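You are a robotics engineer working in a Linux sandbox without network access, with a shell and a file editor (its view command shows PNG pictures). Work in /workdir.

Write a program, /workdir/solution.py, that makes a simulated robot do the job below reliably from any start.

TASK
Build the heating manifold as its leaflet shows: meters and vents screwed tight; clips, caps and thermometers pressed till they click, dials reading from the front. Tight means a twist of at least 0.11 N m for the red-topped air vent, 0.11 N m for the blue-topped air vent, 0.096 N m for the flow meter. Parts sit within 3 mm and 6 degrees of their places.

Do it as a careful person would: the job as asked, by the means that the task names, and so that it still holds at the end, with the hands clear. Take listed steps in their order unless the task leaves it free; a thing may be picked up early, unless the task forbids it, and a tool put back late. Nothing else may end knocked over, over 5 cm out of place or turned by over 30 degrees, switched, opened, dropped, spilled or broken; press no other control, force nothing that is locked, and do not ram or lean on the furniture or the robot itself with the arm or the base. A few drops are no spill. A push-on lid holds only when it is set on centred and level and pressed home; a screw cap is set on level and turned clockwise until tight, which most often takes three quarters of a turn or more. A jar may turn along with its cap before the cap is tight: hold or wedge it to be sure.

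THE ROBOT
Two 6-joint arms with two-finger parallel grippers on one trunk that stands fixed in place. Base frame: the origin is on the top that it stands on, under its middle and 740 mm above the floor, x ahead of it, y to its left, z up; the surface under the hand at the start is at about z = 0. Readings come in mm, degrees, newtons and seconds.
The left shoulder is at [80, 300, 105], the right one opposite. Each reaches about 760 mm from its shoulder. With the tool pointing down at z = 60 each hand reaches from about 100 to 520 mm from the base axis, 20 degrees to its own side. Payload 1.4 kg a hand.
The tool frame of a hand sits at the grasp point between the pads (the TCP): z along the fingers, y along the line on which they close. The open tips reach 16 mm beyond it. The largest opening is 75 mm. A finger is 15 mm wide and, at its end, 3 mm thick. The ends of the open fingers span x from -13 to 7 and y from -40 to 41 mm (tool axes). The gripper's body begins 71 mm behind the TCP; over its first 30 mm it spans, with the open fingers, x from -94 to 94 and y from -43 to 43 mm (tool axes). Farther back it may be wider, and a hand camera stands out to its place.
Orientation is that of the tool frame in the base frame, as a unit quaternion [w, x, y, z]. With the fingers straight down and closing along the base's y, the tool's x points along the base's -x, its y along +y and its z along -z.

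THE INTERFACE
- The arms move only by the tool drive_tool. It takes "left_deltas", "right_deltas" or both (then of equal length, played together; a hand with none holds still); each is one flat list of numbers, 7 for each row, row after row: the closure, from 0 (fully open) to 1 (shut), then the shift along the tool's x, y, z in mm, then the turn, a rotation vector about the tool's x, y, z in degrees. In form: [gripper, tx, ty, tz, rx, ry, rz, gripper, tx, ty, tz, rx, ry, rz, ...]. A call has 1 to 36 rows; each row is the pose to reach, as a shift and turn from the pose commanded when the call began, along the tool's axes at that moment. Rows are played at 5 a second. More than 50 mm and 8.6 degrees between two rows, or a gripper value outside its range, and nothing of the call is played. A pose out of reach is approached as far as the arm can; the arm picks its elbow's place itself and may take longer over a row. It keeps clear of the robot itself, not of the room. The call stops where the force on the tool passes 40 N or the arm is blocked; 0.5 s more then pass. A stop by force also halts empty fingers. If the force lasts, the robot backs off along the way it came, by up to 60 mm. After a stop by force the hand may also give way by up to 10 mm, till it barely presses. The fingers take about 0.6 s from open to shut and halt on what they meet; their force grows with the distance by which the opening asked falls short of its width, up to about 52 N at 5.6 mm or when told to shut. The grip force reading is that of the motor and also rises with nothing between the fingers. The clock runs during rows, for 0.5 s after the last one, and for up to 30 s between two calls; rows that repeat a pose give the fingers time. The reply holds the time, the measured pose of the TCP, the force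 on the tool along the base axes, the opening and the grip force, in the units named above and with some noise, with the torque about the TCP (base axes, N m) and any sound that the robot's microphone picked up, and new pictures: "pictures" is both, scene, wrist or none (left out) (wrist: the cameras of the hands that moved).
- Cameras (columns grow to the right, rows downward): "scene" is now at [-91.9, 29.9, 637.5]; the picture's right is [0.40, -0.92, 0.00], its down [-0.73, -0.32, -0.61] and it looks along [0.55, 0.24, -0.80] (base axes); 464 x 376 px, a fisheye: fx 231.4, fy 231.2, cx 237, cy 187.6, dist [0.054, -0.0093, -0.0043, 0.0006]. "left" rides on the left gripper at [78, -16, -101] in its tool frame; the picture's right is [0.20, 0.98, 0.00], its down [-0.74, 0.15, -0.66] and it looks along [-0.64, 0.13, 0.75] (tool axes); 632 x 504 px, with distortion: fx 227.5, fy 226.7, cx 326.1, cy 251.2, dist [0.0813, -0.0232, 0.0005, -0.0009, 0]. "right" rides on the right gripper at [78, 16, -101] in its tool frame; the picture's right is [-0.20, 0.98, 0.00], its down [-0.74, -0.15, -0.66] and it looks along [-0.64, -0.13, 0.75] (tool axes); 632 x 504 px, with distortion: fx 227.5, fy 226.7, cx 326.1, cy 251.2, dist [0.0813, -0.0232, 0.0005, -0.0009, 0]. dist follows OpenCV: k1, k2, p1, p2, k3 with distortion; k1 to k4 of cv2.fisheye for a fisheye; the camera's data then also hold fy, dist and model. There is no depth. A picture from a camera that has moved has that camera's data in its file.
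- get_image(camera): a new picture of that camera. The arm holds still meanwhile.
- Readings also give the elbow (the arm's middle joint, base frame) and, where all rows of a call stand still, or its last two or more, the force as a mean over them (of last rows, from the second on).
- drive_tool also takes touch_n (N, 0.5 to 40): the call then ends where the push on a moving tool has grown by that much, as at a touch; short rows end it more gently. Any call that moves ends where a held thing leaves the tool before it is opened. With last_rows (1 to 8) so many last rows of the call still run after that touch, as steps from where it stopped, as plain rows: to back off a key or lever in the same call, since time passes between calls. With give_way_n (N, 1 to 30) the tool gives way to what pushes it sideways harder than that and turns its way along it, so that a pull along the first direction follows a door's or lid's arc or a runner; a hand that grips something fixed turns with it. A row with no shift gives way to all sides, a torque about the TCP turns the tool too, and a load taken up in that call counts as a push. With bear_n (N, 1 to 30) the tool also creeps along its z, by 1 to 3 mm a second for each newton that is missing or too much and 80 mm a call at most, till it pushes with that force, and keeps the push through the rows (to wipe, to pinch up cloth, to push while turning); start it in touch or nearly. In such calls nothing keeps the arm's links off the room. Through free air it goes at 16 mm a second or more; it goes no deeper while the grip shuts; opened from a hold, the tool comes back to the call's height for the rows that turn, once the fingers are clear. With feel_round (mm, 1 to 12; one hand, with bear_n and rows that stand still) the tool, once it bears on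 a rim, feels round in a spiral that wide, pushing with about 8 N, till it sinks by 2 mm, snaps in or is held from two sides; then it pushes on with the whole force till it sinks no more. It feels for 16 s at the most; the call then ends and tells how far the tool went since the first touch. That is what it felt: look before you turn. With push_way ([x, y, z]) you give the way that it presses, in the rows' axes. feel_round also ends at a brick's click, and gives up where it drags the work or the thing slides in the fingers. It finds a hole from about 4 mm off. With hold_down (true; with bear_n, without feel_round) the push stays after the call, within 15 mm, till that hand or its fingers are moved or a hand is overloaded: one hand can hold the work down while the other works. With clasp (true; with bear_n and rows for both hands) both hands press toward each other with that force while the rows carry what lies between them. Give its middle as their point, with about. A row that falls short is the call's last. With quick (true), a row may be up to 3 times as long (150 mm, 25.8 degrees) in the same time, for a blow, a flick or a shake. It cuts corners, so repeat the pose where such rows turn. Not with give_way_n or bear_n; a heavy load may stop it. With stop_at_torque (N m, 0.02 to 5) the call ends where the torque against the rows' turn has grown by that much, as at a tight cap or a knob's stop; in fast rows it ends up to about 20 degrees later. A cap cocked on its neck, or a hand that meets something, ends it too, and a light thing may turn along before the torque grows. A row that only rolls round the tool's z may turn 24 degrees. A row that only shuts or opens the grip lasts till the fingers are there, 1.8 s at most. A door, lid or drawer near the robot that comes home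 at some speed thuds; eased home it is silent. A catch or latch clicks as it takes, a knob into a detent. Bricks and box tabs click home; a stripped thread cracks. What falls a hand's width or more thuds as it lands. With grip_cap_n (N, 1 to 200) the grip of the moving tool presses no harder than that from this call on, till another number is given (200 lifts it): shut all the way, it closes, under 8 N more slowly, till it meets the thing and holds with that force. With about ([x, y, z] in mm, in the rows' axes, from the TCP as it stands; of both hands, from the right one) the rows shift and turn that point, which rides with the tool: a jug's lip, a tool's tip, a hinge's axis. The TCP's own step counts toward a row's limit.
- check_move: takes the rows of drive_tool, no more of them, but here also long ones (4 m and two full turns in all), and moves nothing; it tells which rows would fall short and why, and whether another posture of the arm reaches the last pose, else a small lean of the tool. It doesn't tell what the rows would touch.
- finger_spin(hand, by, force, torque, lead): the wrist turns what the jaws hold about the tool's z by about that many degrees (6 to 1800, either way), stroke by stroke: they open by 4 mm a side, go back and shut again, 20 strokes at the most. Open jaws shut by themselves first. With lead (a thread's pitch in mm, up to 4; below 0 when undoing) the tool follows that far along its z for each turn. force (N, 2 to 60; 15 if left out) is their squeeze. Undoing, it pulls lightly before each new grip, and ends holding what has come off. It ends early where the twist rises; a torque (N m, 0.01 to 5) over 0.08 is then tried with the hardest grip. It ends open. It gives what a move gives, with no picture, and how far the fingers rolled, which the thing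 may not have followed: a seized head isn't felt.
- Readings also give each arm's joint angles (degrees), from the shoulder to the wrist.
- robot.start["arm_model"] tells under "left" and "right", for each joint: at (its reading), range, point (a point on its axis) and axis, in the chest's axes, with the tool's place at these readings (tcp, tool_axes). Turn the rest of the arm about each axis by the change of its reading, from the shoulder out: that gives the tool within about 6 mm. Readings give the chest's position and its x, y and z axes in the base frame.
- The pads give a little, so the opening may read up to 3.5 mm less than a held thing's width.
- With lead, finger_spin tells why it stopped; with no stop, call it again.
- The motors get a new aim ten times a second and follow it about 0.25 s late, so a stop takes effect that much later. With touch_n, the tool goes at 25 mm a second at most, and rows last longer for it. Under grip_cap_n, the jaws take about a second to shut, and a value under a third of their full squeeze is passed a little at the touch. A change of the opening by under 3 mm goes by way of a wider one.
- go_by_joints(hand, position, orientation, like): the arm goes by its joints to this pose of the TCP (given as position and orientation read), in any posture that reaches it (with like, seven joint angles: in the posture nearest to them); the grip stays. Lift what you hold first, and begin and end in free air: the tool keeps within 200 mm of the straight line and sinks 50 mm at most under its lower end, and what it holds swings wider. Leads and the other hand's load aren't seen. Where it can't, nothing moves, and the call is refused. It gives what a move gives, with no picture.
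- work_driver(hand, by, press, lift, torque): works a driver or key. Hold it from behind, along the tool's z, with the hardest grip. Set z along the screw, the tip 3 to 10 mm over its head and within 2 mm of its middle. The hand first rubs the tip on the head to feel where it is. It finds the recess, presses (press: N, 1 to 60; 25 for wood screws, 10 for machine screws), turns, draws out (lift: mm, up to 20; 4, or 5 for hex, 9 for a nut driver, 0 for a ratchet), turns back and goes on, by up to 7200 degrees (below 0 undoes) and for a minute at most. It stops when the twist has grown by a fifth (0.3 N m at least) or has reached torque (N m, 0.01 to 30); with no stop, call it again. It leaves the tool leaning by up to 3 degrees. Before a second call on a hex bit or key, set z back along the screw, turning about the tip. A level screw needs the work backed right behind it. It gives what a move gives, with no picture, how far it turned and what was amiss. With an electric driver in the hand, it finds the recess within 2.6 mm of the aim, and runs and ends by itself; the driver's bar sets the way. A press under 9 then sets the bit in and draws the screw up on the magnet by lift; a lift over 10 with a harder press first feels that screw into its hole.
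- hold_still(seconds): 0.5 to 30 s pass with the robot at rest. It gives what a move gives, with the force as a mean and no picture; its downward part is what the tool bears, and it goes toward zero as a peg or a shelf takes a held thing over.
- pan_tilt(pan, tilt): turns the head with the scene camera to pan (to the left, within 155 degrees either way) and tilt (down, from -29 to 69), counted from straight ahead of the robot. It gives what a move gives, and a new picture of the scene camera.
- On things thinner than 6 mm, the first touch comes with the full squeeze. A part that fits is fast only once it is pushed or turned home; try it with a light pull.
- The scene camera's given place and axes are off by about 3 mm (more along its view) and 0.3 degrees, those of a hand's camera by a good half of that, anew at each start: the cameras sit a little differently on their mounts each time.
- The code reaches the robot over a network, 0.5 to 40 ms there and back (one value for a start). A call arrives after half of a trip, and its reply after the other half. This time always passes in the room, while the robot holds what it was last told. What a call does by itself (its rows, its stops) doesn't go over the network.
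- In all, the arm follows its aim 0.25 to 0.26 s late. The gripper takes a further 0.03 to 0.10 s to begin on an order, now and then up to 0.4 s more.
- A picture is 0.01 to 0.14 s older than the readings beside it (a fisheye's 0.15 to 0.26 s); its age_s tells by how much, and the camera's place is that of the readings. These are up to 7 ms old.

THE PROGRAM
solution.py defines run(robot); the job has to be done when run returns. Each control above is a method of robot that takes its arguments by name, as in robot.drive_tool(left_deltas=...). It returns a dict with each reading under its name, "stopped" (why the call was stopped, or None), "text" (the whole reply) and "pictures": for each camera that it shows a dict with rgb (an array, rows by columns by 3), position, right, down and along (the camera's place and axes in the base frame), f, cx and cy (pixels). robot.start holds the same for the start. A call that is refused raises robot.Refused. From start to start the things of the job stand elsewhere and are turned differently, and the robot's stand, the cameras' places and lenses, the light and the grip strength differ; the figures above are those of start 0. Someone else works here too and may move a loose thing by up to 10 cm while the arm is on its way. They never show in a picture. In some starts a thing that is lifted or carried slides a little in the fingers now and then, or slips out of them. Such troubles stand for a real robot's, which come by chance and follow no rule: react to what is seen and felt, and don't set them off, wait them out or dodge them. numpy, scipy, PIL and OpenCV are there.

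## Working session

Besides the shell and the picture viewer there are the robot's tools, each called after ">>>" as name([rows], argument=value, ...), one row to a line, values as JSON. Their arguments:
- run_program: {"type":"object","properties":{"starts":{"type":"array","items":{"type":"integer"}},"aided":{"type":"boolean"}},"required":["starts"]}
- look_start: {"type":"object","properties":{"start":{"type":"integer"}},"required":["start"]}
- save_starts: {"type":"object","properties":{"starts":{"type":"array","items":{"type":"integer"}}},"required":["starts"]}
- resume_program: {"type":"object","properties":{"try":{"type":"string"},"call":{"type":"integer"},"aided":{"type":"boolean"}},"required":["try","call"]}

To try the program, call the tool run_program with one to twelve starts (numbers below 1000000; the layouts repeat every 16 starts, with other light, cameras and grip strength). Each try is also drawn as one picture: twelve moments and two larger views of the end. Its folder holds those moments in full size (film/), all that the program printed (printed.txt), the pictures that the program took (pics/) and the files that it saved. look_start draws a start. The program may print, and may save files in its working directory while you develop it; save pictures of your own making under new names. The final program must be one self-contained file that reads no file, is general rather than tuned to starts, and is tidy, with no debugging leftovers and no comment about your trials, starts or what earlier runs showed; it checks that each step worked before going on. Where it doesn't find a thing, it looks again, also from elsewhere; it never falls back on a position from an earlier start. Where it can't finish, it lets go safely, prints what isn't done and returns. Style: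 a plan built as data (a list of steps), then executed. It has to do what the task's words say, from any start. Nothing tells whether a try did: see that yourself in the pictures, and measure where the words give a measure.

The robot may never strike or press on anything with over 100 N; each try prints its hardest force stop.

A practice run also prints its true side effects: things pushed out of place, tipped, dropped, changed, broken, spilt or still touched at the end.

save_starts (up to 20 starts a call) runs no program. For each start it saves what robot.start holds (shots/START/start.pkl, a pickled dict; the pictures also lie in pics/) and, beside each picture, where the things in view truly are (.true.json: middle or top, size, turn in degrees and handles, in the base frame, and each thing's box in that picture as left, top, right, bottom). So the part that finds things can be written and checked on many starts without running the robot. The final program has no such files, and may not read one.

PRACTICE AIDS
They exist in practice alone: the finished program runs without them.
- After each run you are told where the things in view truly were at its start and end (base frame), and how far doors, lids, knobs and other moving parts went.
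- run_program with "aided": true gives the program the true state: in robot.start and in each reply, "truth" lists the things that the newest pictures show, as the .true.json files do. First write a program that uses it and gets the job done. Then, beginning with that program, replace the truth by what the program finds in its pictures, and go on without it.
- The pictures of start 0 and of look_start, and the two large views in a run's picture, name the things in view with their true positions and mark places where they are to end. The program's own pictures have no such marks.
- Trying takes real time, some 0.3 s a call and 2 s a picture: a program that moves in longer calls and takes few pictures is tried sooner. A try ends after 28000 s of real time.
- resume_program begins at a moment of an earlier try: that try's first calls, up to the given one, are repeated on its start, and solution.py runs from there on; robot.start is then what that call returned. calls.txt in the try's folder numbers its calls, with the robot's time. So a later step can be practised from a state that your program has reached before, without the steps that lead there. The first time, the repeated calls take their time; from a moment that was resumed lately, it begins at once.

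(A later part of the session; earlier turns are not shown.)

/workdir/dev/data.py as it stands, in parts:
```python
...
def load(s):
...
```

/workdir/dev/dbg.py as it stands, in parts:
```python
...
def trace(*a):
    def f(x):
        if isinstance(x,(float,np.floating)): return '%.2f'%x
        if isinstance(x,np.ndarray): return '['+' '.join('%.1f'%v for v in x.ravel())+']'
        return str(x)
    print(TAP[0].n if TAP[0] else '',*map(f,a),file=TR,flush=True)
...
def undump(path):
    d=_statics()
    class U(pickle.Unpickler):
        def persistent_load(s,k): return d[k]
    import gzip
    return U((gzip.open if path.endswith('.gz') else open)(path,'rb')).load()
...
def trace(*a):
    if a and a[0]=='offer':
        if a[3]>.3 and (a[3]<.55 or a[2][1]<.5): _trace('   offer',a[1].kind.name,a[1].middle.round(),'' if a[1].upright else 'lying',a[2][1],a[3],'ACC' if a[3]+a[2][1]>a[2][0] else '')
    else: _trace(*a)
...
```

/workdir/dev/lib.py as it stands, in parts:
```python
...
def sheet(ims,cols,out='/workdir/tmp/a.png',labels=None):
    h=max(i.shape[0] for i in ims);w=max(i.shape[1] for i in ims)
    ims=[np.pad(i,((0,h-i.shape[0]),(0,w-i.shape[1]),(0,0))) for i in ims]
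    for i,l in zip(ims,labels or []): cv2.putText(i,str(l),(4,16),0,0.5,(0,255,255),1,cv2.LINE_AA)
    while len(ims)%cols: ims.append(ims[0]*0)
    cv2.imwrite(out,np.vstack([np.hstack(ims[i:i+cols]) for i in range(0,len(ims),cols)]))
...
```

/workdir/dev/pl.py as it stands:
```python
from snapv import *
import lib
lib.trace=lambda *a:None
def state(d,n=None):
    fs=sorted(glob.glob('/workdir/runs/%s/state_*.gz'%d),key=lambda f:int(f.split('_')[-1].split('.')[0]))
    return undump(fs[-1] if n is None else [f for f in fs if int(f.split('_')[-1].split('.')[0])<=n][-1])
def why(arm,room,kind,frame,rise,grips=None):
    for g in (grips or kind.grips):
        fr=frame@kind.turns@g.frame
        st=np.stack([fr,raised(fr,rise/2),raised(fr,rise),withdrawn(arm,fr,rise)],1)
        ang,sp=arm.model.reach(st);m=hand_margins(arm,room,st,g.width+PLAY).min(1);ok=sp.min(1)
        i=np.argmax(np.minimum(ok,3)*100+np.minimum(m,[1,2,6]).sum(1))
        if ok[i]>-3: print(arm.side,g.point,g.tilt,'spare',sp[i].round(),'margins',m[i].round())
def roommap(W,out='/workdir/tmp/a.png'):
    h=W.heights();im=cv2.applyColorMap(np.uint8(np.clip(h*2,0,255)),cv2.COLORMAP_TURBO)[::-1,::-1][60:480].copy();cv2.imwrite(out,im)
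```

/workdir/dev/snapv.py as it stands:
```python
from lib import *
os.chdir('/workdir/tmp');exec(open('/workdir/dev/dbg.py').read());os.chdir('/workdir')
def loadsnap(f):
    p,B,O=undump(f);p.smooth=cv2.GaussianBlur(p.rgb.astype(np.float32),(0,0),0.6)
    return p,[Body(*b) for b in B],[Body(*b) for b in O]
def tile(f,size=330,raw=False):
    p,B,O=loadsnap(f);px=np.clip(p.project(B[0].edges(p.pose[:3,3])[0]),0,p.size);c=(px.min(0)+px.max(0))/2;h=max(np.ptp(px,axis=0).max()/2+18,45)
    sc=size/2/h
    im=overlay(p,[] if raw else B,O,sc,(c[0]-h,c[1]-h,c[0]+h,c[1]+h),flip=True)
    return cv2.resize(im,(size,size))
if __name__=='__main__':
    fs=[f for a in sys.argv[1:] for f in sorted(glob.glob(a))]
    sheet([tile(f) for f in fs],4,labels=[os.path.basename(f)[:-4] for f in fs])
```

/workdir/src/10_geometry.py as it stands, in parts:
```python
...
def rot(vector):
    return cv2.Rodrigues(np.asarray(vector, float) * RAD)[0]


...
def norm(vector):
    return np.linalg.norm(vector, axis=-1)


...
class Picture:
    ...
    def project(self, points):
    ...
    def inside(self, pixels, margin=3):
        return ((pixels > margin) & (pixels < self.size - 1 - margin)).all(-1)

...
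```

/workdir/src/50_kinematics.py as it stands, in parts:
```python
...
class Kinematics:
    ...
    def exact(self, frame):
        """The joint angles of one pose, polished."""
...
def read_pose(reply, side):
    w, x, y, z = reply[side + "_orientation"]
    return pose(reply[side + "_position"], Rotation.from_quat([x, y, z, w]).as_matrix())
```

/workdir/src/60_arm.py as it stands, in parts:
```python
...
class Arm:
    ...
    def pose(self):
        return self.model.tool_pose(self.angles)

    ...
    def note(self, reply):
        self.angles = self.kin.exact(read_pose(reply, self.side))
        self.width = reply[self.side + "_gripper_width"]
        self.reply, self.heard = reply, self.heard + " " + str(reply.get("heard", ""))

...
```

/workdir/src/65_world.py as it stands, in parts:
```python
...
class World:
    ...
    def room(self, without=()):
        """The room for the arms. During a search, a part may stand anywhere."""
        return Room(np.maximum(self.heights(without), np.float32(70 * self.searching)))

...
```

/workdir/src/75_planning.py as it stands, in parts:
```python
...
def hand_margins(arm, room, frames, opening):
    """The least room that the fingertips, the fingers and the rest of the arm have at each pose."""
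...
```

View /workdir/tmp/a.png

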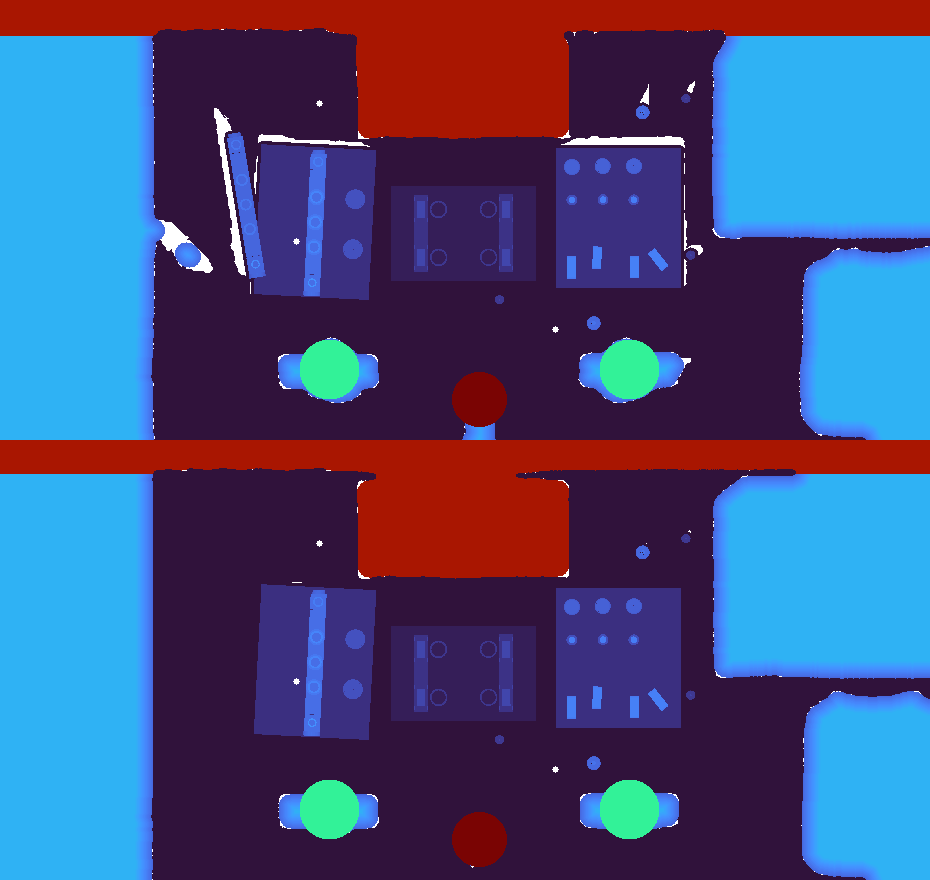

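```bash
cd /workdir/dev && export OMP_NUM_THREADS=1 && sed -n 1,189p ../src/50_kinematics.py | grep -n "def \|^class" ; python - <<'E'
from pl import *
L=pickle.load(open('/workdir/runs/023_start35/log.pkl','rb'))
R={n:(k,r) for n,name,k,r in L}
print(R[244][1]['left_joint angles'],R[246][1]['left_joint angles'])
H=state('023_start36',60);arm=H.arms[0]
out,W=undump('/workdir/runs/023_start35/views/0235.pkl');W.searching=True;room=W.room()
arm.note(R[244][1]);arm.aim=arm.angles;arm.width=75;arm.held=None
T=read_pose(R[244][1],'left');d=np.array(R[246][0]['left_deltas']).reshape(-1,7)
F=np.array([T@pose(x[1:4],rot(x[4:])) for x in d])
m=hand_margins(arm,room,F,75)
for f,mm in list(zip(F,m))[::2]: print(f[:3,3].round(),f[:3,2],arm.kin.exact(f).round(),mm.round())
print(R[246][1]['text'][:600])
E
```

```text
10:def turns(axis, angles):
17:def turned(matrices, vectors):
21:def signed_angle(a, b, axis):
25:def screws(points, axes, origin):
30:class Kinematics:
33:    def __init__(self, start, side):
42:    def forward(self, angles):
52:    def inverse(self, poses):
74:    def skeleton(self, angles):
83:    def exact(self, frame):
92:class Estimate:
95:    def __init__(self):
98:    def add(self, mean, spread):
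104:    def reset(self, index, mean, spread):
108:    def update(self, measure, information):
120:class ArmModel:
126:    def __init__(self, start, side, estimate):
136:    def unsettle(self):
140:    def weights(self, angles):
148:    def slack(self, angles):
152:    def footing(self):
155:    def tool_pose(self, angles):
159:    def camera_pose(self, angles):
162:    def camera_jacobian(self, angles):
174:    def angles_for(self, frame):
179:    def reach(self, frames):
187:def read_pose(reply, side):
[14.8, -9.9, 0.0, 107.5, 74.0, 126.1, -59.9] [-15.0, 38.5, 0.0, 60.5, 54.2, 60.8, 81.7]
[308. 361. 218.] [ 0.3   0.49 -0.82] [ 15. -13. 106.  76. 123. -60.] [24. 24. 24.]
[306. 352. 224.] [ 0.33  0.39 -0.86] [ 13. -14. 102.  77. 117. -52.] [24. 24. 24.]
[316. 344. 216.] [ 0.33  0.33 -0.88] [ 11. -11.  99.  76. 113. -41.] [24. 24. 24.]
[329. 334. 209.] [ 0.33  0.27 -0.9 ] [  9.  -7.  95.  74. 109. -30.] [24. 24. 24.]
[344. 323. 203.] [ 0.33  0.21 -0.92] [  6.  -4.  92.  73. 104. -18.] [24. 24. 24.]
[361. 313. 198.] [ 0.35  0.15 -0.93] [  4.  -1.  89.  72. 100.  -7.] [24. 24. 24.]
[381. 304. 196.] [ 0.36  0.08 -0.93] [ 2.  3. 86. 71. 95.  4.] [24. 24. 24.]
[403. 296. 195.] [ 0.38  0.02 -0.93] [-1.  6. 83. 69. 91. 15.] [24. 24. 24.]
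[427. 290. 197.] [ 0.4  -0.04 -0.92] [-3.  9. 79. 68. 86. 27.] [24. 24. 24.]
[452. 288. 200.] [ 0.43 -0.1  -0.9 ] [-6. 13. 76. 67. 82. 38.] [24. 24. 24.]
[478. 289. 206.] [ 0.45 -0.16 -0.88] [-8. 16. 73. 65. 77. 50.] [24. 24. 24.]
[504. 295. 212.] [ 0.48 -0.22 -0.85] [-11.  20.  69.  64.  73.  62.] [24. 24. 24.]
[529. 305. 219.] [ 0.52 -0.27 -0.81] [-13.  23.  66.  62.  68.  74.] [24. 24. 24.]
[562. 315. 204.] [ 0.53 -0.33 -0.78] [-15.  30.  63.  59.  63.  82.] [24. 24. 13.]
[594. 316. 152.] [ 0.5  -0.38 -0.78] [-15.  39.  60.  54.  60.  82.] [24. 24. 18.]
time: 794.1
left_position: [592.6, 319.0, 152.7]
left_orientation: [0.052, -0.664, 0.67, -0.328]
left_wrist_force: [-7.5, -2.7, -3.0]
left_torque: [0.06, -0.03, 0.06]
left_gripper_width: 74.8
left_grasp_force: 0.0
left_joint angles: [-15.0, 38.5, 0.0, 60.5, 54.2, 60.8, 81.7]
left_elbow: [238.6, 350.3, 312.4]
right_position: [130.9, -544.6, 196.9]
right_orientation: [0.12, 0.575, 0.801, -0.114]
right_wrist_force: [-0.4, -1.4, 0.6]
right_torque: [0.02, -0.01, 0.01]
right_gripper_width: 75.2
right_grasp_force: 0.0
right_joint angles: [-72.1, -9.4, 0.0, 96.3, 74.2, 92.3, -1.2]
right_elbow: [54.8, 
```

```bash
cd /workdir/dev && python - <<'E'
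import glob,cv2,numpy as np,os
from lib import sheet
fs=[f for f in sorted(glob.glob('/workdir/runs/023_start35/pics/*.png')) if 233<=int(os.path.basename(f)[:3])<=262]
ims=[cv2.resize(cv2.imread(f),(316,252)) for f in fs]
sheet([i if 'scene' in f else i[::-1,::-1].copy() for i,f in zip(ims,fs)],4,labels=[os.path.basename(f) for f in fs])
E
```

```text
(no output)
```

View /workdir/tmp/a.png

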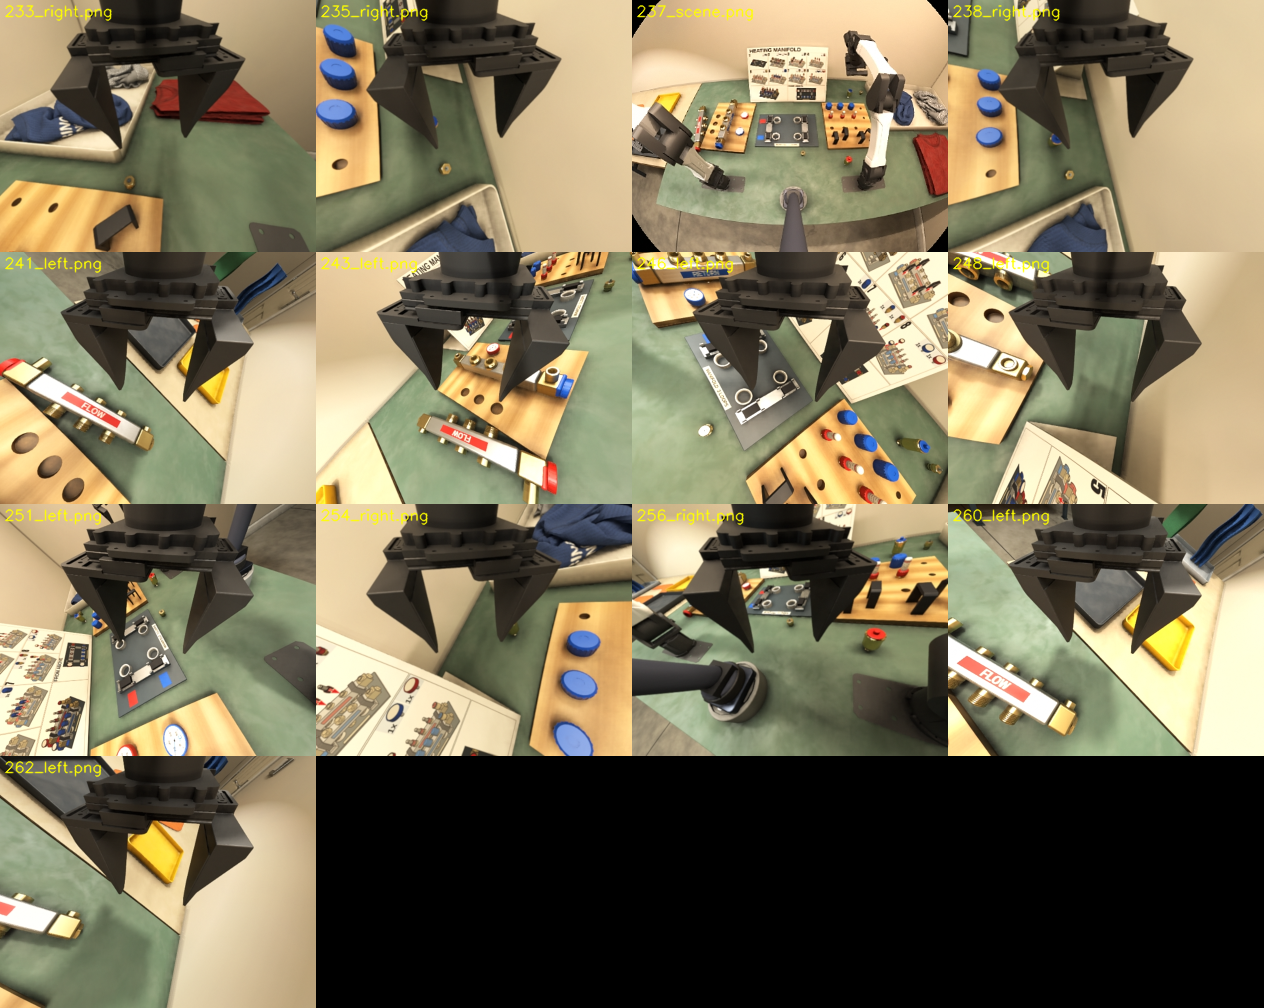

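```bash
cd /workdir/dev && export OMP_NUM_THREADS=1 && python - <<'E'
from pl import *
L=pickle.load(open('/workdir/runs/023_start35/log.pkl','rb'))
R={n:(k,r) for n,name,k,r in L}
H=state('023_start36',60);arm=H.arms[1]
out,W=undump('/workdir/runs/023_start35/views/0235.pkl');W.searching=True;room=W.room()
T=read_pose(R[255][1],'right');d=np.array(R[257][0]['right_deltas']).reshape(-1,7)
F=np.array([T@pose(x[1:4],rot(x[4:])) for x in d])
m=hand_margins(arm,room,F,75)
for f,mm in list(zip(F,m))[::2]: print(f[:3,3].round(),f[:3,2],arm.kin.exact(f).round(),mm.round())
E
sed -n 120,189p ../src/50_kinematics.py
```

```text
[132.  91. 222.] [-0.33  0.55 -0.77] [61. 10. 85. 62. 56. 72.] [24. 24. 24.]
[159.  60. 240.] [-0.19  0.56 -0.8 ] [57.  5. 83. 66. 63. 63.] [24. 24. 24.]
[221.  42. 226.] [-0.04  0.55 -0.83] [51.  8. 81. 66. 68. 47.] [24. 24. 24.]
[284.  10. 212.] [ 0.1   0.51 -0.86] [44. 10. 78. 65. 73. 30.] [24. 24. 24.]
[345. -34. 202.] [ 0.23  0.43 -0.87] [37. 12. 76. 65. 78. 13.] [24. 24. 24.]
[402. -89. 197.] [ 0.34  0.33 -0.88] [29. 15. 73. 65. 83. -4.] [24. 24. 24.]
[ 450. -153.  196.] [ 0.42  0.2  -0.88] [ 22.  17.  70.  65.  89. -21.] [24.  1. 13.]
[ 488. -224.  199.] [ 0.48  0.06 -0.88] [ 15.  20.  68.  64.  94. -38.] [24.  2.  4.]
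[ 515. -299.  206.] [ 0.49 -0.09 -0.86] [  8.  22.  65.  64.  99. -55.] [24. 24. 24.]
[ 530. -375.  216.] [ 0.48 -0.24 -0.84] [  1.  24.  62.  64. 104. -72.] [24. 24. 24.]
[ 552. -426.  200.] [ 0.43 -0.35 -0.83] [ -4.  31.  59.  62. 109. -82.] [24. 24. 24.]
[ 583. -433.  148.] [ 0.4  -0.38 -0.83] [ -4.  40.  56.  57. 111. -82.] [24. 24. 24.]
class ArmModel:
    """Where an arm truly is: its readings with joint offsets, sag, play, a shifted base and a camera mount."""

    PLAY = np.array([0.12, 0, 0, 0, 0.04, 0.04])
    LOCAL = np.array([0.5, 0.5, 0.4, 0.1, 0.1, 0.1])

    def __init__(self, start, side, estimate):
        self.kin, self.estimate = Kinematics(start, side), estimate
        self.offsets = estimate.add(np.zeros(6), [1.5, 1.0, 1.0, 2.0, 2.0, 2.0])
        self.sags = estimate.add([0, 0.06, 0.08, 0.3, 0.85, 0.6], [0, 0.03, 0.05, 0.1, 0.2, 0.4])
        self.stand = estimate.add(np.zeros(6), [7, 7, 3, 0.7, 0.7, 0.5])
        self.mount = estimate.add(np.zeros(6), [2, 1.5, 2.5, 0.25, 0.25, 0.25])
        self.local = estimate.add(np.zeros(6), self.LOCAL)
        self.camera = inv(read_pose(start, side)) @ Picture(start["pictures"][side]).given
        self.sense, self.load = np.zeros(6), 0.0

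    def unsettle(self):
        """What held only for the last posture is forgotten."""
        self.estimate.reset(self.local, 0, self.LOCAL * (1 + self.load))

    def weights(self, angles):
        """The torque of gravity about each joint."""
        tool, points, axes = self.kin.forward(angles)
        masses = ((points[2], 1.0, 1), (points[3], 0.8, 2), (apply(tool, [-25, 0, -110]), 1.0, 5),
                  (tool[:3, 3], self.load, 5))
        return sum(mass * 9.81e-3 * (axes * np.cross(EZ, place - points)).sum(1) * (np.arange(6) <= last)
                   for place, mass, last in masses)

    def slack(self, angles):
        mean = self.estimate.mean
        return mean[self.offsets] + mean[self.sags] * self.weights(angles) - self.PLAY * self.sense

    def footing(self):
        return moved(pose(self.kin.base), self.estimate.mean[self.stand]) @ pose(-self.kin.base)

    def tool_pose(self, angles):
        frame = self.footing() @ self.kin.forward(angles + self.slack(angles))[0]
        return moved(frame, self.estimate.mean[self.local])

    def camera_pose(self, angles):
        return self.tool_pose(angles) @ moved(self.camera, self.estimate.mean[self.mount])

    def camera_jacobian(self, angles):
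        tool, points, axes = self.kin.forward(angles + self.slack(angles))
        eye = apply(tool, self.camera[:3, 3])
        jacobian = np.zeros((6, len(self.estimate.mean)))
        jacobian[:, self.offsets] = screws(points, axes, eye)
        jacobian[:, self.sags] = jacobian[:, self.offsets] * self.weights(angles)
        for index, origin, frame in ((self.stand, self.kin.base, np.eye(3)), (self.mount, eye, tool[:3, :3]),
                                     (self.local, tool[:3, 3], np.eye(3))):
            jacobian[:3, index[:3]] = frame
            jacobian[:, index[3:]] = screws(origin, frame.T, eye)
        return jacobian

    def angles_for(self, frame):
        """The readings at which the tool truly has this pose."""
        angles = self.kin.exact(inv(self.footing()) @ moved(frame, -self.estimate.mean[self.local]))
        return angles - self.slack(angles)

    def reach(self, frames):
        """Rough readings for an array of true poses, and the degrees left to the nearest limit."""
        angles, stretch = self.kin.inverse(inv(self.footing()) @ frames)
        angles = angles - self.estimate.mean[self.offsets]
        margin = np.minimum(angles - self.kin.range[:, 0], self.kin.range[:, 1] - angles).min(-1)
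        return angles, np.minimum(margin, stretch - 3 * abs(self.estimate.mean[self.offsets[2]]))


def read_pose(reply, side):
    w, x, y, z = reply[side + "_orientation"]
    return pose(reply[side + "_position"], Rotation.from_quat([x, y, z, w]).as_matrix())
```

```bash
cd /workdir && grep -h "END" runs/023*/trace.txt; grep -H "left the tool\|slipped" runs/0{19,2?}_*/trace.txt | cut -c1-150; cat > dev/ie.py <<'E'
import sys,glob,re,pickle,collections,numpy as np
np.set_printoptions(suppress=True,precision=1,linewidth=170)
def nums(s): return [float(x) for x in re.findall(r'-?\d+\.?\d*',s)]
D=collections.defaultdict(list);G=collections.defaultdict(list)
for a in sys.argv[1:]:
  for d in sorted(glob.glob('/workdir/runs/'+a)):
    try: L={n:r for n,_,k,r in pickle.load(open(d+'/log.pkl','rb'))}
    except Exception: continue
    rows=[];last=None
    for l in open(d+'/trace.txt'):
        w=l.split()
        if len(w)<3: continue
        if w[1]=='==': kind=l.split('[')[0].split()[-1];tilt=nums(l.split(']')[1])[0];first=True
        if w[1]=='gauge':
            g=nums(l.split(']')[1]);G[kind].append(g)
            if np.linalg.norm(g)>5: print(d[-11:],w[0],kind,tilt,np.array(g))
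        if w[1]=='came': came=(int(w[0]),nums(l.split('came')[1]))
        if w[1]=='sink' and first: first=False;last=(came,kind,tilt,g)
        if w[1]=='confirm' and last:
            (n,c),k,t,g=last;last=None;key={'thermometer':'thermometer'}.get(k,k)
            side=[s for s in('left','right') if L[n][s+'_position'][2]<150][0];p=np.array(L[n][side+'_position'])
            def near(r,p):
                c=[np.array(t['centre']) for t in r.get('truth',[]) if key in t['name'] and (k!='meter' or 'flow' in t['name'])]
                return min(c,key=lambda c:np.linalg.norm(c-p)) if c else None
            a=near(L[n],p)
            if a is None: continue
            b=near(L[int(w[0])],a)
            if b is None or np.linalg.norm((a-b)[:2])>9: continue
            D[k].append([t,*(a-b)[:2],*((a-b)[:2]+c[:2]),g[0],g[2]])
for k,v in D.items():
    v=np.array(v);print(k,len(v),'tilt,true xy,model xy,gauge xz: mean',v.mean(0),'sd',v.std(0),'max',np.sort(np.hypot(v[:,1],v[:,2]))[-4:])
    X=np.c_[v[:,5]*-.64+v[:,6]*.75,np.ones(len(v))];print('     x error per mm of gauge depth',np.linalg.lstsq(X,v[:,3],rcond=None)[0].round(2).tolist())
for k,v in G.items(): v=np.array(v);print(k,len(v),'gauge med',np.median(v,0),'sd',v.std(0))
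E
python dev/ie.py '019*' '021*' '022*' '023*'
```

```text
657 END t=1356 cpu=75 mem=375
334 END t=1065 cpu=337 mem=433
637 END t=1325 cpu=69 mem=358
500 END t=1173 cpu=215 mem=439
694 END t=1437 cpu=61 mem=386
runs/020_start33/trace.txt:49 TROUBLE the blue bar slipped out of the fingers
runs/020_start33/trace.txt:50   # stopped in row 2 (left hand): the held thing left the tool 
runs/021_start57/trace.txt:33   # stopped in row 8 (left hand): the held thing left the tool 
runs/021_start57/trace.txt:33 TROUBLE the red bar slipped out of the fingers
runs/023_start35/trace.txt:33   # stopped in row 8 (left hand): the held thing left the tool 
019_start21 637 thermometer 15.0 [  -0.3    0.2    0.3  -38.     0.1 -138.9]
019_start24 42 bar 22.5 [ 5.  -0.4  4.1  0.   0.6 -0.3]
021_start43 39 bar 7.5 [ 0.7 -0.7 10.2  0.2 -0.8 -0.5]
021_start43 60 bar 15.0 [ 1.9  0.2  6.   0.1 -0.6 -0.1]
023_start46 41 bar 22.5 [ 3.5 -0.5  4.5 -0.   0.  -0.4]
bar 39 tilt,true xy,model xy,gauge xz: mean [16.2 -0.3  0.2  0.   0.   0.8  0.6] sd [7.5 1.  1.5 0.8 1.5 1.4 1.3] max [3.  3.  3.2 4. ]
     x error per mm of gauge depth [-0.17, 0.03]
clip 76 tilt,true xy,model xy,gauge xz: mean [19.8  0.1  0.   0.1  0.  -0.3 -0.4] sd [6.7 0.6 0.9 0.6 0.8 0.4 0.6] max [2.2 2.2 2.8 2.8]
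     x error per mm of gauge depth [0.19, 0.12]
meter 56 tilt,true xy,model xy,gauge xz: mean [20.9 -1.1 -0.  -1.   0.  -0.3  0.8] sd [6.1 1.2 1.  1.2 0.9 0.7 0.9] max [3.  3.2 3.6 4.5]
     x error per mm of gauge depth [-0.46, -0.67]
insert 52 tilt,true xy,model xy,gauge xz: mean [23.1 -0.4 -0.3 -0.4 -0.2  0.2 -0.3] sd [14.9  1.2  1.   1.1  0.9  0.6  0.8] max [3.  3.2 3.6 4.1]
     x error per mm of gauge depth [0.48, -0.26]
cap 45 tilt,true xy,model xy,gauge xz: mean [29.  -0.2 -0.2 -0.2 -0.3 -0.6  0.4] sd [5.4 0.9 1.  0.8 0.8 0.5 0.5] max [2.2 2.2 2.2 2.2]
     x error per mm of gauge depth [0.06, -0.25]
vent 28 tilt,true xy,model xy,gauge xz: mean [31.3 -0.6 -0.1 -0.6  0.  -0.2  0.7] sd [12.8  1.4  1.2  1.1  1.1  0.8  1. ] max [3.2 3.2 3.2 4.1]
     x error per mm of gauge depth [-0.18, -0.5]
thermometer 22 tilt,true xy,model xy,gauge xz: mean [17.7 -0.4 -0.2 -0.4 -0.2 -0.3  0.9] sd [5.8 0.8 0.5 0.6 0.6 0.4 0.4] max [1.4 2.  2.  2.2]
     x error per mm of gauge depth [-0.42, -0.07]
bar 44 gauge med [ 0.8  0.   1.  -0.1 -0.1  0.1] sd [1.5 0.7 2.2 0.4 0.7 0.4]
clip 77 gauge med [-0.3  0.  -0.4  0.  -0.8  0. ] sd [0.4 0.2 0.6 0.1 0.6 0.1]
meter 57 gauge med [-0.2  0.   0.8  0.   0.6  0. ] sd [0.7 0.1 0.9 0.1 1.3 0.1]
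insert 83 gauge med [ 0.2  0.  -0.1  0.   0.4  0. ] sd [0.6 0.1 0.8 0.  1.1 0. ]
cap 46 gauge med [-0.6  0.1  0.5  0.  -1.1  0. ] sd [0.5 0.2 0.5 0.1 0.9 0.1]
vent 30 gauge med [-0.2  0.1  0.8  0.   0.4  0. ] sd [0.8 0.2 1.  0.1 1.3 0.1]
thermometer 30 gauge med [-0.3  0.2  0.9  0.   0.5  0. ] sd [ 0.5  0.2  0.5  6.8  0.6 24.9]
```

```bash
cd /workdir && cat src/40_fit.py src/45_view.py; python dev/st.py '02[1-3]*' | grep "^stall\|^press .*\(meter\|vent\)\|^conf .*\(meter\|vent\)\|^spot0 *bar"
```

```text
# ---------------------------------------------------------------------------
# Fitting shapes to the edges in a picture
# ---------------------------------------------------------------------------

OPPONENT = np.array([[1, 1, 1], [3, -3, 0], [1.7, 1.7, -3.4]]) / 3


class Edges:
    """The visible edge points of some bodies in a picture, with the picture's edges found near them."""

    def __init__(self, picture, measured, others):
        eye = picture.pose[:3, 3]
        bodies = list(measured) + list(others)
        found = [body.edges(eye) for body in measured]
        points, steps, shown = map(np.concatenate, zip(*found))
        owner = np.concatenate([np.full(len(f[0]), i) for i, f in enumerate(found)])
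        pixels = picture.project(points)
        along = (picture.project(points + steps * 0.01) - pixels) * 100
        keep = np.flatnonzero(shown & picture.inside(pixels, 4) & (norm(along) > 0.4))
        reach = norm(points[keep] - eye)
        keep = keep[cast(bodies, eye, unit(points[keep] - eye))[0] > reach - 0.6]
        normals = unit(along[keep])[:, ::-1] * [1, -1]
        sides = np.zeros((2, 0), int)
        if len(keep):
            beside = np.vstack([pixels[keep] - 1.3 * normals, pixels[keep] + 1.3 * normals])
            sides = cast(bodies, eye, picture.rays(beside))[1].reshape(2, -1)
        useful = (sides[0] != sides[1]) | np.isin(sides[0], (BRASS, STEEL))
        keep, self.normals, self.sides = keep[useful], normals[useful], sides[:, useful]
        self.picture, self.index = picture, keep
        self.points, self.pixels, self.owner = points[keep], pixels[keep], owner[keep]
        self.close = norm(self.points - eye) < 165
        self.weights = np.minimum(norm(along[keep]) / 4, 1) * np.where(self.sides[0] == self.sides[1], 0.5, 1)
        self.slopes = np.stack([((picture.project(self.points + 0.01 * axis) - self.pixels)
                                 * self.normals).sum(1) * 100 for axis in np.eye(3)], 1)

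    def jacobian(self, origin):
        """Pixels across each edge for each mm and degree of a motion about the origin."""
        return np.c_[self.slopes, np.cross(self.points - origin, self.slopes) * RAD]

    def search(self, reach, count):
        """Finds the strongest fitting edges within reach pixels across each point."""
        offsets = np.arange(-reach - 2, reach + 3.0)
        line = self.pixels[:, None] + offsets[:, None] * self.normals[:, None]
        along = self.normals[:, None, ::-1] * [1, -1]
        colour = sum(self.picture.colours(line + k * along) for k in (-1, 0, 1)) / 3 @ OPPONENT.T
        change = colour[:, 2:] - colour[:, :-2]
        expected = (COLOURS[self.sides[1]] - COLOURS[self.sides[0]]) @ OPPONENT.T
        shiny = np.isin(self.sides, (BRASS, STEEL)).any(0) & ~np.isin(self.sides, (BLACK, HAND)).any(0)
        expected[:, 0] *= np.where(shiny, 0, 1)
        size = norm(change)
        agree = (change * unit(expected)[:, None]).sum(-1) / (size + 1e-6)
        agree = np.where(shiny[:, None], np.clip(0.8 + 2 * agree * (norm(expected) > 25)[:, None], 0, 1),
                         np.clip(2.5 * agree - 0.5, 0, 1))
        agree = np.maximum(agree, 0.7 * self.close[:, None])
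        contrast = size / (colour[:, 1:-1, 0] + 40)
        strength = agree * contrast ** 2 / (contrast ** 2 + 0.12 ** 2) * self.picture.inside(line[:, 1:-1], 1)
        low, mid, high = size[:, :-2], size[:, 1:-1], size[:, 2:]
        strength = np.where((mid >= low) & (mid > high), strength[:, 1:-1], 0)
        places = offsets[2:-2] + 0.5 * (high - low) / np.maximum(2 * mid - low - high, 1e-6)
        order = np.argsort(-strength, axis=1)[:, :count]
        self.strengths = np.take_along_axis(strength, order, 1)
        self.places = np.where(self.strengths > 0, np.take_along_axis(places, order, 1), 1e3)

    def match(self, shifts, blur):
        """For the points shifted so far: how well each meets an edge, and where that edge lies."""
        near = self.strengths * np.exp(-0.5 * ((self.places - shifts[..., None]) / blur) ** 2)
        total = near.sum(-1)
        return total, (near * self.places).sum(-1) / (total + 1e-12)

    def score(self, shifts, blur):
        near = self.strengths * np.exp(-0.5 * ((self.places - shifts[..., None]) / blur) ** 2)
        return np.log1p(near.max(-1) / 0.25) @ self.weights

    def normal_equations(self, jacobian, shifts, blur):
        total, places = self.match(shifts, blur)
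        weights = self.weights * total / (total + 0.2) / (1.5 * blur) ** 2
        return (jacobian.T * weights) @ jacobian, jacobian.T @ (weights * places)


def best_alignment(edges, jacobian, offset, wide):
    """The step in the unknowns (of unit prior spread, now at offset) that lays the points on the edges."""
    size = len(offset)
    starts = [np.zeros(size)]
    if wide > 2:
        random = np.random.default_rng(0)
        mean, root = -offset, np.eye(size)
        for blur in np.geomspace(max(wide / 3, 1.5), 1.5, 4):
            draws = mean + random.standard_normal((300, size)) @ root.T
            merit = edges.score((draws @ jacobian.T).astype(np.float32), blur) - ((draws + offset) ** 2).sum(1)
            best = draws[np.argsort(-merit)[:24]]
            starts += list(best[:2])
            mean = best[:8].mean(0)
            root = np.linalg.cholesky(np.cov(best.T).reshape(size, size) + 1e-4 * np.eye(size))
    results = []
    for step in starts:
        for blur in (2.0, 1.6, 1.3, 1.0, 1.0, 0.8, 0.8, 0.7, 0.7)[0 if wide > 1 else 3:]:
            lhs, rhs = edges.normal_equations(jacobian, jacobian @ step, blur)
            step = np.linalg.solve(lhs + np.eye(size), rhs - offset)
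        results.append((edges.score(jacobian @ step, 0.9) - ((step + offset) ** 2).sum(), step, lhs))
    return max(results, key=lambda result: result[0])[1:]


def fit(picture, measured, others=(), camera_spread=None, spreads=(), rounds=3):
    """Moves the camera and the first measured bodies so that the bodies' edges meet those of the picture.

    A spread is a 6 x n matrix whose columns are the one-sigma twists that are allowed. Held bodies ride
    with the camera. Returns the unknowns, the information gained on them and each body's edge support.
    """
    camera_spread = np.zeros((6, 0)) if camera_spread is None else camera_spread
    bounds = np.cumsum([0, camera_spread.shape[1]] + [spread.shape[1] for spread in spreads])
    state, gained = np.zeros(bounds[-1]), np.zeros((bounds[-1],) * 2)
    support = np.zeros((len(measured), 2))
    riders = [body for body in [*measured, *others] if body.held]
    for turn in range(rounds):
        edges = Edges(picture, measured, others)
        if len(edges.points) < 8:
            break
        fixed = np.array([not body.held for body in measured])[edges.owner]
        blocks = [-edges.jacobian(picture.pose[:3, 3]) @ camera_spread * fixed[:, None]]
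        blocks += [edges.jacobian(measured[i].pose[:3, 3]) @ spread * (edges.owner == i)[:, None]
                   for i, spread in enumerate(spreads)]
        jacobian = np.hstack(blocks)
        wide = np.percentile(norm(jacobian), 80) if turn == 0 else norm(last_shifts[None])[0]
        edges.search(int(np.clip(2.5 * wide + 3, 4, 45)), 3 if wide < 2 else 7)
        step, gained = best_alignment(edges, jacobian, state, wide if turn == 0 else min(wide, 2))
        state = state + step
        last_shifts = jacobian @ step / np.sqrt(len(jacobian))
        camera = moved(picture.pose, camera_spread @ step[:bounds[1]])
        for i, spread in enumerate(spreads):
            measured[i].pose = moved(measured[i].pose, spread @ step[bounds[i + 1]:bounds[i + 2]])
        for body in riders:
            body.pose = camera @ inv(picture.pose) @ body.pose
        picture.pose = camera
        met = np.minimum(edges.match(jacobian @ step, 1.0)[0], 1) * edges.weights
        support = np.stack([np.bincount(edges.owner, w, len(measured)) for w in (met, edges.weights)], 1)
        if norm(last_shifts) < 0.5:
            break
    return state, gained, support[:, 0] / (support[:, 1] + 1e-6), support[:, 1]


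# ---------------------------------------------------------------------------
# Telling materials by their colour
# ---------------------------------------------------------------------------

# The shades of each material as a mixture of Gaussians over log brightness, log red/green and log blue/green,
# all relative to the table: weight, mean and the lower triangle of the covariance's root, in hundredths.
SHADES = [
    (TABLE, 95, 0, 0, 0, 19, -1, 2, 1, 0, 3), (TABLE, 5, -45, 2, 0, 24, 0, 3, 0, -1, 3),
    (SLATE, 95, -25, 6, 19, 23, 0, 3, 1, -1, 3), (SLATE, 5, -86, 7, 12, 32, 0, 6, 1, 0, 5),
    (WHITE, 54, 8, 15, 9, 51, -2, 3, 2, -2, 4), (WHITE, 46, 44, 15, 10, 31, -7, 6, 7, -4, 6),
    (RED, 64, -91, 131, -22, 37, -9, 20, 8, 4, 11), (RED, 36, -22, 121, 3, 27, -12, 18, 3, -2, 3),
    (BLUE, 52, -8, -42, 78, 22, 5, 15, -6, -8, 7), (BLUE, 48, -82, -19, 74, 26, -4, 18, 2, -11, 6),
    (BLACK, 45, -45, 16, 14, 23, -1, 2, 1, -1, 2), (BLACK, 44, -121, 27, -3, 38, -1, 7, 1, -8, 6),
    (BLACK, 11, -147, 45, -35, 27, -2, 8, 0, -12, 10),
    (WOOD, 86, 28, 32, -24, 20, -3, 6, 3, -5, 5), (WOOD, 14, -28, 39, -27, 37, -1, 4, 0, -3, 6),
    (BARK, 54, -98, 36, -29, 26, 0, 6, -1, -4, 5), (BARK, 46, -85, 42, -33, 32, -4, 5, 8, -9, 10),
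    (BRASS, 47, -22, 29, -30, 41, -6, 7, 13, -8, 9), (BRASS, 31, -82, 13, -31, 31, 1, 6, -7, 3, 15),
    (BRASS, 22, -61, 54, -59, 27, -4, 6, 4, -3, 10),
    (STEEL, 66, 34, 13, 13, 29, -2, 4, 2, -3, 3), (STEEL, 34, -58, 18, 4, 44, 6, 8, -8, -10, 5)]
SURE = 25


def likelihoods(picture, near):
    """For each material, each pixel's log likelihood in tenths. The table, the greenest near thing, sets the balance."""
    logs = np.log(picture.smooth + 8)
    shade = np.stack([logs.mean(-1), logs[..., 0] - logs[..., 1], logs[..., 2] - logs[..., 1]], -1)
    sample = shade[near] if near.mean() > 0.02 else shade.reshape(-1, 3)
    green = -sample[:, 1] - 0.6 * np.maximum(sample[:, 2], -0.4) - (sample[:, 2] > 0.3)
    shade -= np.median(sample[green > np.percentile(green, 90) - 0.08], 0)
    density = np.full((len(COLOURS), *shade.shape[:2]), 0.03, np.float32)
    for material, weight, *numbers in SHADES:
        root = np.zeros((3, 3), np.float32)
        root[np.tril_indices(3)] = np.array(numbers[3:]) / 100
        white = (shade - np.float32(numbers[:3]) / 100) @ np.linalg.inv(root).T
        distance = np.minimum(np.einsum("...i,...i", white, white), 60)
        density[material] += np.exp(-distance / 2) * np.float32(weight / 1575 / np.linalg.det(root))
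    return np.rint(10 * np.log(density)).astype(np.int8)


class View:
    """A located picture beside a drawing of what is known to be in it."""

    def __init__(self, picture, robot):
        self.picture, self.robot = picture, robot
        hidden = np.uint8(picture.rgb.max(-1) < 4)
        for body in robot:
            u, v = self.covered(body, 2)[0].T
            hidden[v, u] = 1
        self.masked = cv2.dilate(hidden, np.ones((7, 7))) > 0
        self.likes = likelihoods(picture, self.onto((abs(GRID - (350, 0)) < (350, 600)).all(-1)) & ~self.masked)
        self.best = self.likes.max(0)
        self.reset([], np.ones(CELLS, bool))

    @property
    def eye(self):
        return self.picture.pose[:3, 3]

    def scale(self, point):
        """Pixels for each mm at a point."""
        return self.picture.focal[0] / norm(point - self.eye)

    def covered(self, body, stride=None):
        """The pixels that a body covers, its depth and material there, and the area that each stands for."""
        outline = self.picture.project(apply(body.pose, body.corners()))
        low = np.clip(outline.min(0) - 4, 0, self.picture.size).astype(int)
        high = np.clip(outline.max(0) + 5, 0, self.picture.size).astype(int)
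        stride = stride or max(1, int(np.sqrt((high - low).prod() / (300 + 60 * len(body.shape)))))
        pixels = np.mgrid[low[0]:high[0]:stride, low[1]:high[1]:stride].reshape(2, -1).T
        depth, material, _ = cast([body], self.eye, self.picture.rays(pixels) if len(pixels) else np.zeros((0, 3)))
        hit = np.isfinite(depth)
        return pixels[hit], depth[hit], material[hit], stride ** 2

    def shows(self, point):
        """The scale at which a point shows; zero if it is hidden or out of the picture."""
        pixel = self.picture.project(point)
        if not self.picture.inside(pixel, 8) or (point - self.eye) @ self.picture.pose[:3, 2] < 0:
            return 0
        u, v = pixel.astype(int)
        return self.scale(point) * (not self.masked[v, u] and self.depth[v, u] > norm(point - self.eye) - 25)

    def draw(self, body, stride=1):
        pixels, depth, material, _ = self.covered(body, stride)
        nearer = depth < self.depth[pixels[:, 1], pixels[:, 0]]
        u, v = pixels[nearer].T
        self.depth[v, u], self.expected[v, u] = depth[nearer], self.likes[material[nearer], v, u]
        self.taken[v, u] = ~np.isin(material[nearer], (SLATE, WOOD, BARK))

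    def onto(self, cells):
        """Which pixels look onto these cells of the table."""
        rays = self.picture.rays(np.mgrid[2:self.picture.size[0]:4, 2:self.picture.size[1]:4].T)
        ground = self.eye + rays * self.eye[2] / np.maximum(-rays[:, 2:], 1e-3)
        return cells[cells_of(ground)].reshape(self.picture.size[::-1] // 4).repeat(4, 0).repeat(4, 1)

    def reset(self, bodies, field):
        """Draws the known things afresh. Where a pixel looks beyond the field, nothing in it counts as new."""
        self.expected = np.where(self.onto(field), self.likes[TABLE], self.best)
        self.depth, self.taken = np.full(self.best.shape, np.inf, np.float32), np.zeros(self.best.shape, bool)
        for body in bodies:
            self.draw(body)

    def gains(self, part, shifts=np.zeros((1, 3))):
        """For each shift of a part: how much better it explains the picture, and how much of it would show."""
        pixels, depth, material, area = self.covered(part)
        places = part.middle + shifts
        offsets = np.rint(self.picture.project(places) - self.picture.project(part.middle)).astype(int)
        farther = norm(places - self.eye) - norm(part.middle - self.eye)
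        u, v = pixels[:, 0] + offsets[:, :1], pixels[:, 1] + offsets[:, 1:]
        shown = (u >= 0) & (v >= 0) & (u < self.picture.size[0]) & (v < self.picture.size[1])
        u, v = u * shown, v * shown
        shown &= ~self.masked[v, u] & (depth + farther[:, None] < self.depth[v, u] + 3)
        gain = np.clip(self.likes[material, v, u] - self.expected[v, u], -SURE, SURE)
        return np.stack([(gain * shown).sum(1) / SURE, shown.sum(1)]) * area / self.scale(part.middle)

    def odd(self, material, u=slice(None), v=slice(None)):
        """Whether pixels show this material where bare ground was expected."""
        like = self.likes[material, v, u]
        return (like - self.expected[v, u] > 12) & (like > self.best[v, u] - 20) & ~(self.masked | self.taken)[v, u]

    def patches(self, material):
        """The middles of the odd patches of a material, and their radii in pixels."""
        odd = cv2.medianBlur(np.uint8(self.odd(material)), 3)
        radius = cv2.GaussianBlur(cv2.distanceTransform(odd, cv2.DIST_L2, 3), (0, 0), 1)
        v, u = np.nonzero((radius > 0.9) & (radius == cv2.dilate(radius, np.ones((11, 11)))))
        return np.c_[u, v], radius[v, u]


# The ink on a thermometer's face: radius, angle and weight of the hub, the needle, the numerals and the unit.
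DIAL_INK = np.array([(0, 0, 1.5), *[(r, 157.5, 1) for r in (3, 5.5, 8, 10.5, 13)],
                     (9.7, 225, 0.6), (9.7, 90, 1), (9.7, 22.5, 1), (9.7, -45, 1), (10.3, 272, 1.5)])


def dial_spin(picture, dial):
    """By how much a thermometer's face is turned from the pose it is thought to have; zero if it is not legible."""
    face = np.dstack([*(np.mgrid[-80:81, -80:81] / 4), np.full((161, 161), DIAL_TOP)])
    light = np.float32(np.log(picture.colours(picture.project(apply(dial.pose, face))).mean(-1) + 8))
    brush = cv2.getStructuringElement(cv2.MORPH_ELLIPSE, (17, 17))
    ink = cv2.morphologyEx(cv2.GaussianBlur(light, (0, 0), 1.5), cv2.MORPH_BLACKHAT, brush)
    ink = cv2.GaussianBlur(np.sqrt(ink + 1e-3), (0, 0), 2.5)
    ink -= np.median(ink[30:130, 30:130])
    spins = np.arange(-180, 180, 0.5)
    radius, angle, weight = DIAL_INK.T
    angles = (angle + spins[:, None]) * RAD
    marks = np.dstack([np.cos(angles), np.sin(angles)]) * radius[:, None] * 4 + 80
    scores = np.max([cv2.remap(ink, np.float32(marks + shift)[..., ::-1].copy(), None, cv2.INTER_LINEAR) @ weight
                     for shift in itertools.product(range(-4, 5), repeat=2)], 0)
    spin = spins[scores.argmax()]
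    return spin if scores.max() > 1.22 * scores[abs(wrap(spins - spin)) > 20].max() else 0.0
conf    meter       n= 47 min [ 0.09  0.14 -1.9   0.   -0.  ] med [ 0.71  1.2  -0.7   0.22  0.  ] max [ 0.81  2.9   1.5   0.98 -0.  ]
conf    thermometer n= 20 min [ 0.8   0.1   0.4   0.14 -1.5 ] med [0.85 0.31 1.05 0.41 0.25] max [0.93 0.71 1.7  0.71 1.1 ]
conf    vent        n= 20 min [ 0.59  0.2  -1.3   0.14 -0.  ] med [ 0.67  0.77 -0.5   0.41  0.  ] max [ 0.78  1.41  0.6   0.85 -0.  ]
press   meter       n= 42 min [5.  0.1 2.4] med [5.   1.16 3.6 ] max [5.   2.38 6.1 ]
press   thermometer n=  1 min [10.    1.34  0.7 ] med [10.    1.34  0.7 ] max [10.    1.34  0.7 ]
press   vent        n= 20 min [5.  0.1 2.5] med [5.   0.71 3.5 ] max [5.   1.82 4.2 ]
spot0   bar         n= 34 min [0.26] med [0.5] max [0.55]
stall   bar         n=  3 min [2.3] med [11.8] max [12.2]
stall   cap         n=  7 min [8.] med [9.] max [9.3]
stall   clip        n=  1 min [44.] med [44.] max [44.]
stall   insert      n= 29 min [5.] med [23.4] max [29.6]
stall   meter       n=  5 min [3.9] med [7.] max [7.4]
stall   thermometer n=  3 min [7.2] med [11.9] max [12.5]
stall   vent        n=  4 min [3.9] med [7.2] max [7.9]
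```

```bash
cd /workdir/dev && export OMP_NUM_THREADS=1 && python - <<'E'
from pl import *
out,W=undump('/workdir/runs/023_start35/views/0235.pkl')
ims=[]
px,py=W.plate.pose[:2,3]
for p,_ in out:
    pts=[np.array([[px+190+z*np.tan(np.radians(a)),py+y,z] for z in (0,100,200,290)]) for y in (-210,210) for a in (0,15)]
    uv=[p.project(q) for q in pts]
    if sum(p.inside(u).all() for u in uv)>=2 and abs(p.pose[1,3]-py)>230 and (np.array([px+190,py,100])-p.pose[:3,3])@p.pose[:3,2]>0:
        im=p.rgb[:,:,::-1].copy()
        for u,c in zip(uv,[(0,0,255),(0,255,0)]*2): cv2.polylines(im,[u.astype(np.int32)],False,c,1)
        ims.append(im[::-1,::-1].copy())
p=out[0][0];im=p.rgb[:,:,::-1].copy()
for q,c in zip(pts,[(0,0,255),(0,255,0)]*2): cv2.polylines(im,[p.project(q).astype(np.int32)],False,c,1)
print(len(ims));sheet(ims[:3]+[cv2.resize(im[30:230,110:360],(630,504))],2)
E
```

```text
0
```

View /workdir/tmp/a.png

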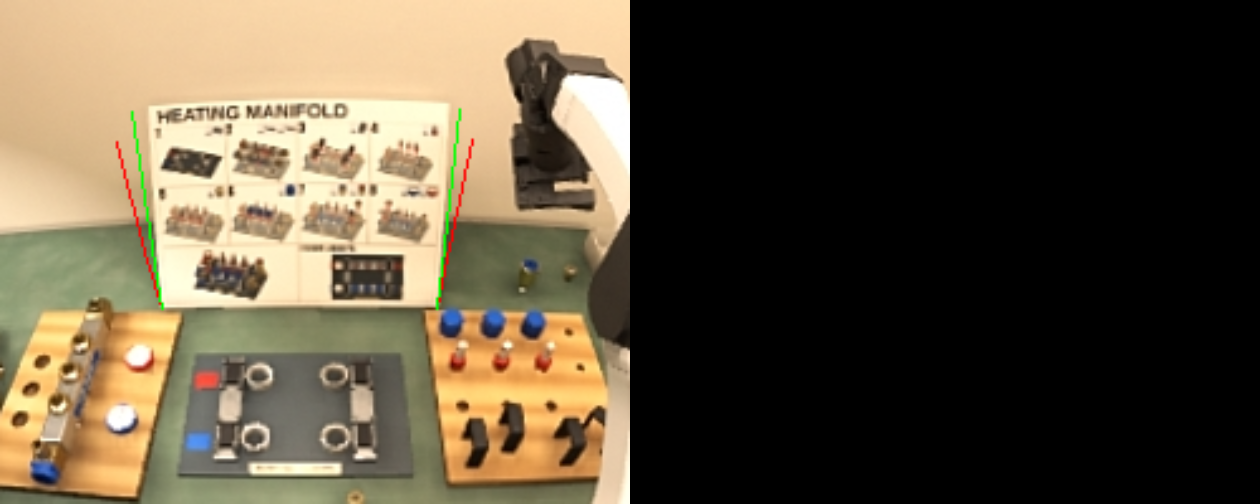

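```bash
cd /workdir && python - <<'E'
import glob,re
def nums(s): return [float(x) for x in re.findall(r'-?\d+\.?\d*',s)]
out=[]
for f in sorted(glob.glob('runs/02[1-3]*/trace.txt')+glob.glob('runs/019*/trace.txt')):
    cur=[];kind=''
    for l in open(f):
        w=l.split()
        if len(w)<3: continue
        if w[1]=='####': kind=l
        if 'screwed' in kind:
            if w[1]=='sink': cur.append(nums(l.split('[')[1])[2])
            if w[1]=='press': out.append((nums(l.split('[')[1])[2],cur));cur=[]
out.sort()
print(' '.join('%.1f'%o[0] for o in out));print(' '.join('%.1f'%x for x in sorted(o[1][-1] for o in out if o[1])))
print([o for o in out if len(o[1])>1])
E
```

```text
2.4 2.5 2.6 2.6 2.7 2.8 2.8 2.9 2.9 2.9 2.9 3.0 3.0 3.1 3.1 3.1 3.1 3.2 3.2 3.3 3.3 3.3 3.4 3.4 3.4 3.4 3.4 3.4 3.4 3.4 3.4 3.4 3.4 3.5 3.5 3.5 3.5 3.5 3.5 3.5 3.5 3.5 3.6 3.6 3.6 3.6 3.6 3.6 3.6 3.6 3.6 3.6 3.6 3.7 3.7 3.7 3.7 3.7 3.7 3.7 3.7 3.7 3.8 3.8 3.8 3.8 3.8 3.9 3.9 3.9 3.9 3.9 4.0 4.0 4.0 4.0 4.1 4.1 4.2 4.2 4.2 4.2 4.4 5.6 6.1
3.3 3.4 3.5 3.6 3.6 3.7 3.7 3.8 3.8 3.8 3.8 3.8 3.8 3.8 3.9 3.9 3.9 3.9 3.9 3.9 3.9 3.9 3.9 4.0 4.0 4.0 4.0 4.0 4.0 4.0 4.0 4.1 4.1 4.1 4.1 4.1 4.1 4.1 4.1 4.1 4.2 4.2 4.2 4.2 4.2 4.2 4.2 4.3 4.3 4.3 4.3 4.3 4.3 4.3 4.4 4.4 4.4 4.4 4.4 4.5 4.5 4.5 4.5 4.5 4.5 4.5 4.6 4.6 4.6 4.7 4.7 4.8 4.9 4.9 5.3 5.3 5.4 5.5 5.8 5.8 5.9 6.1 6.3 6.3 6.5
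[(2.6, [6.8, 6.7, 3.8]), (2.9, [6.8, 3.9]), (3.1, [6.8, 4.5]), (3.4, [6.7, 3.9]), (3.4, [7.7, 7.9, 7.9, 4.9]), (3.5, [7.1, 7.0, 4.0]), (3.6, [7.1, 7.0, 4.1]), (3.7, [7.0, 5.9]), (3.7, [7.4, 4.6]), (3.7, [7.4, 4.7]), (3.8, [7.5, 7.3, 7.6, 4.2]), (4.1, [7.2, 4.4])]
```

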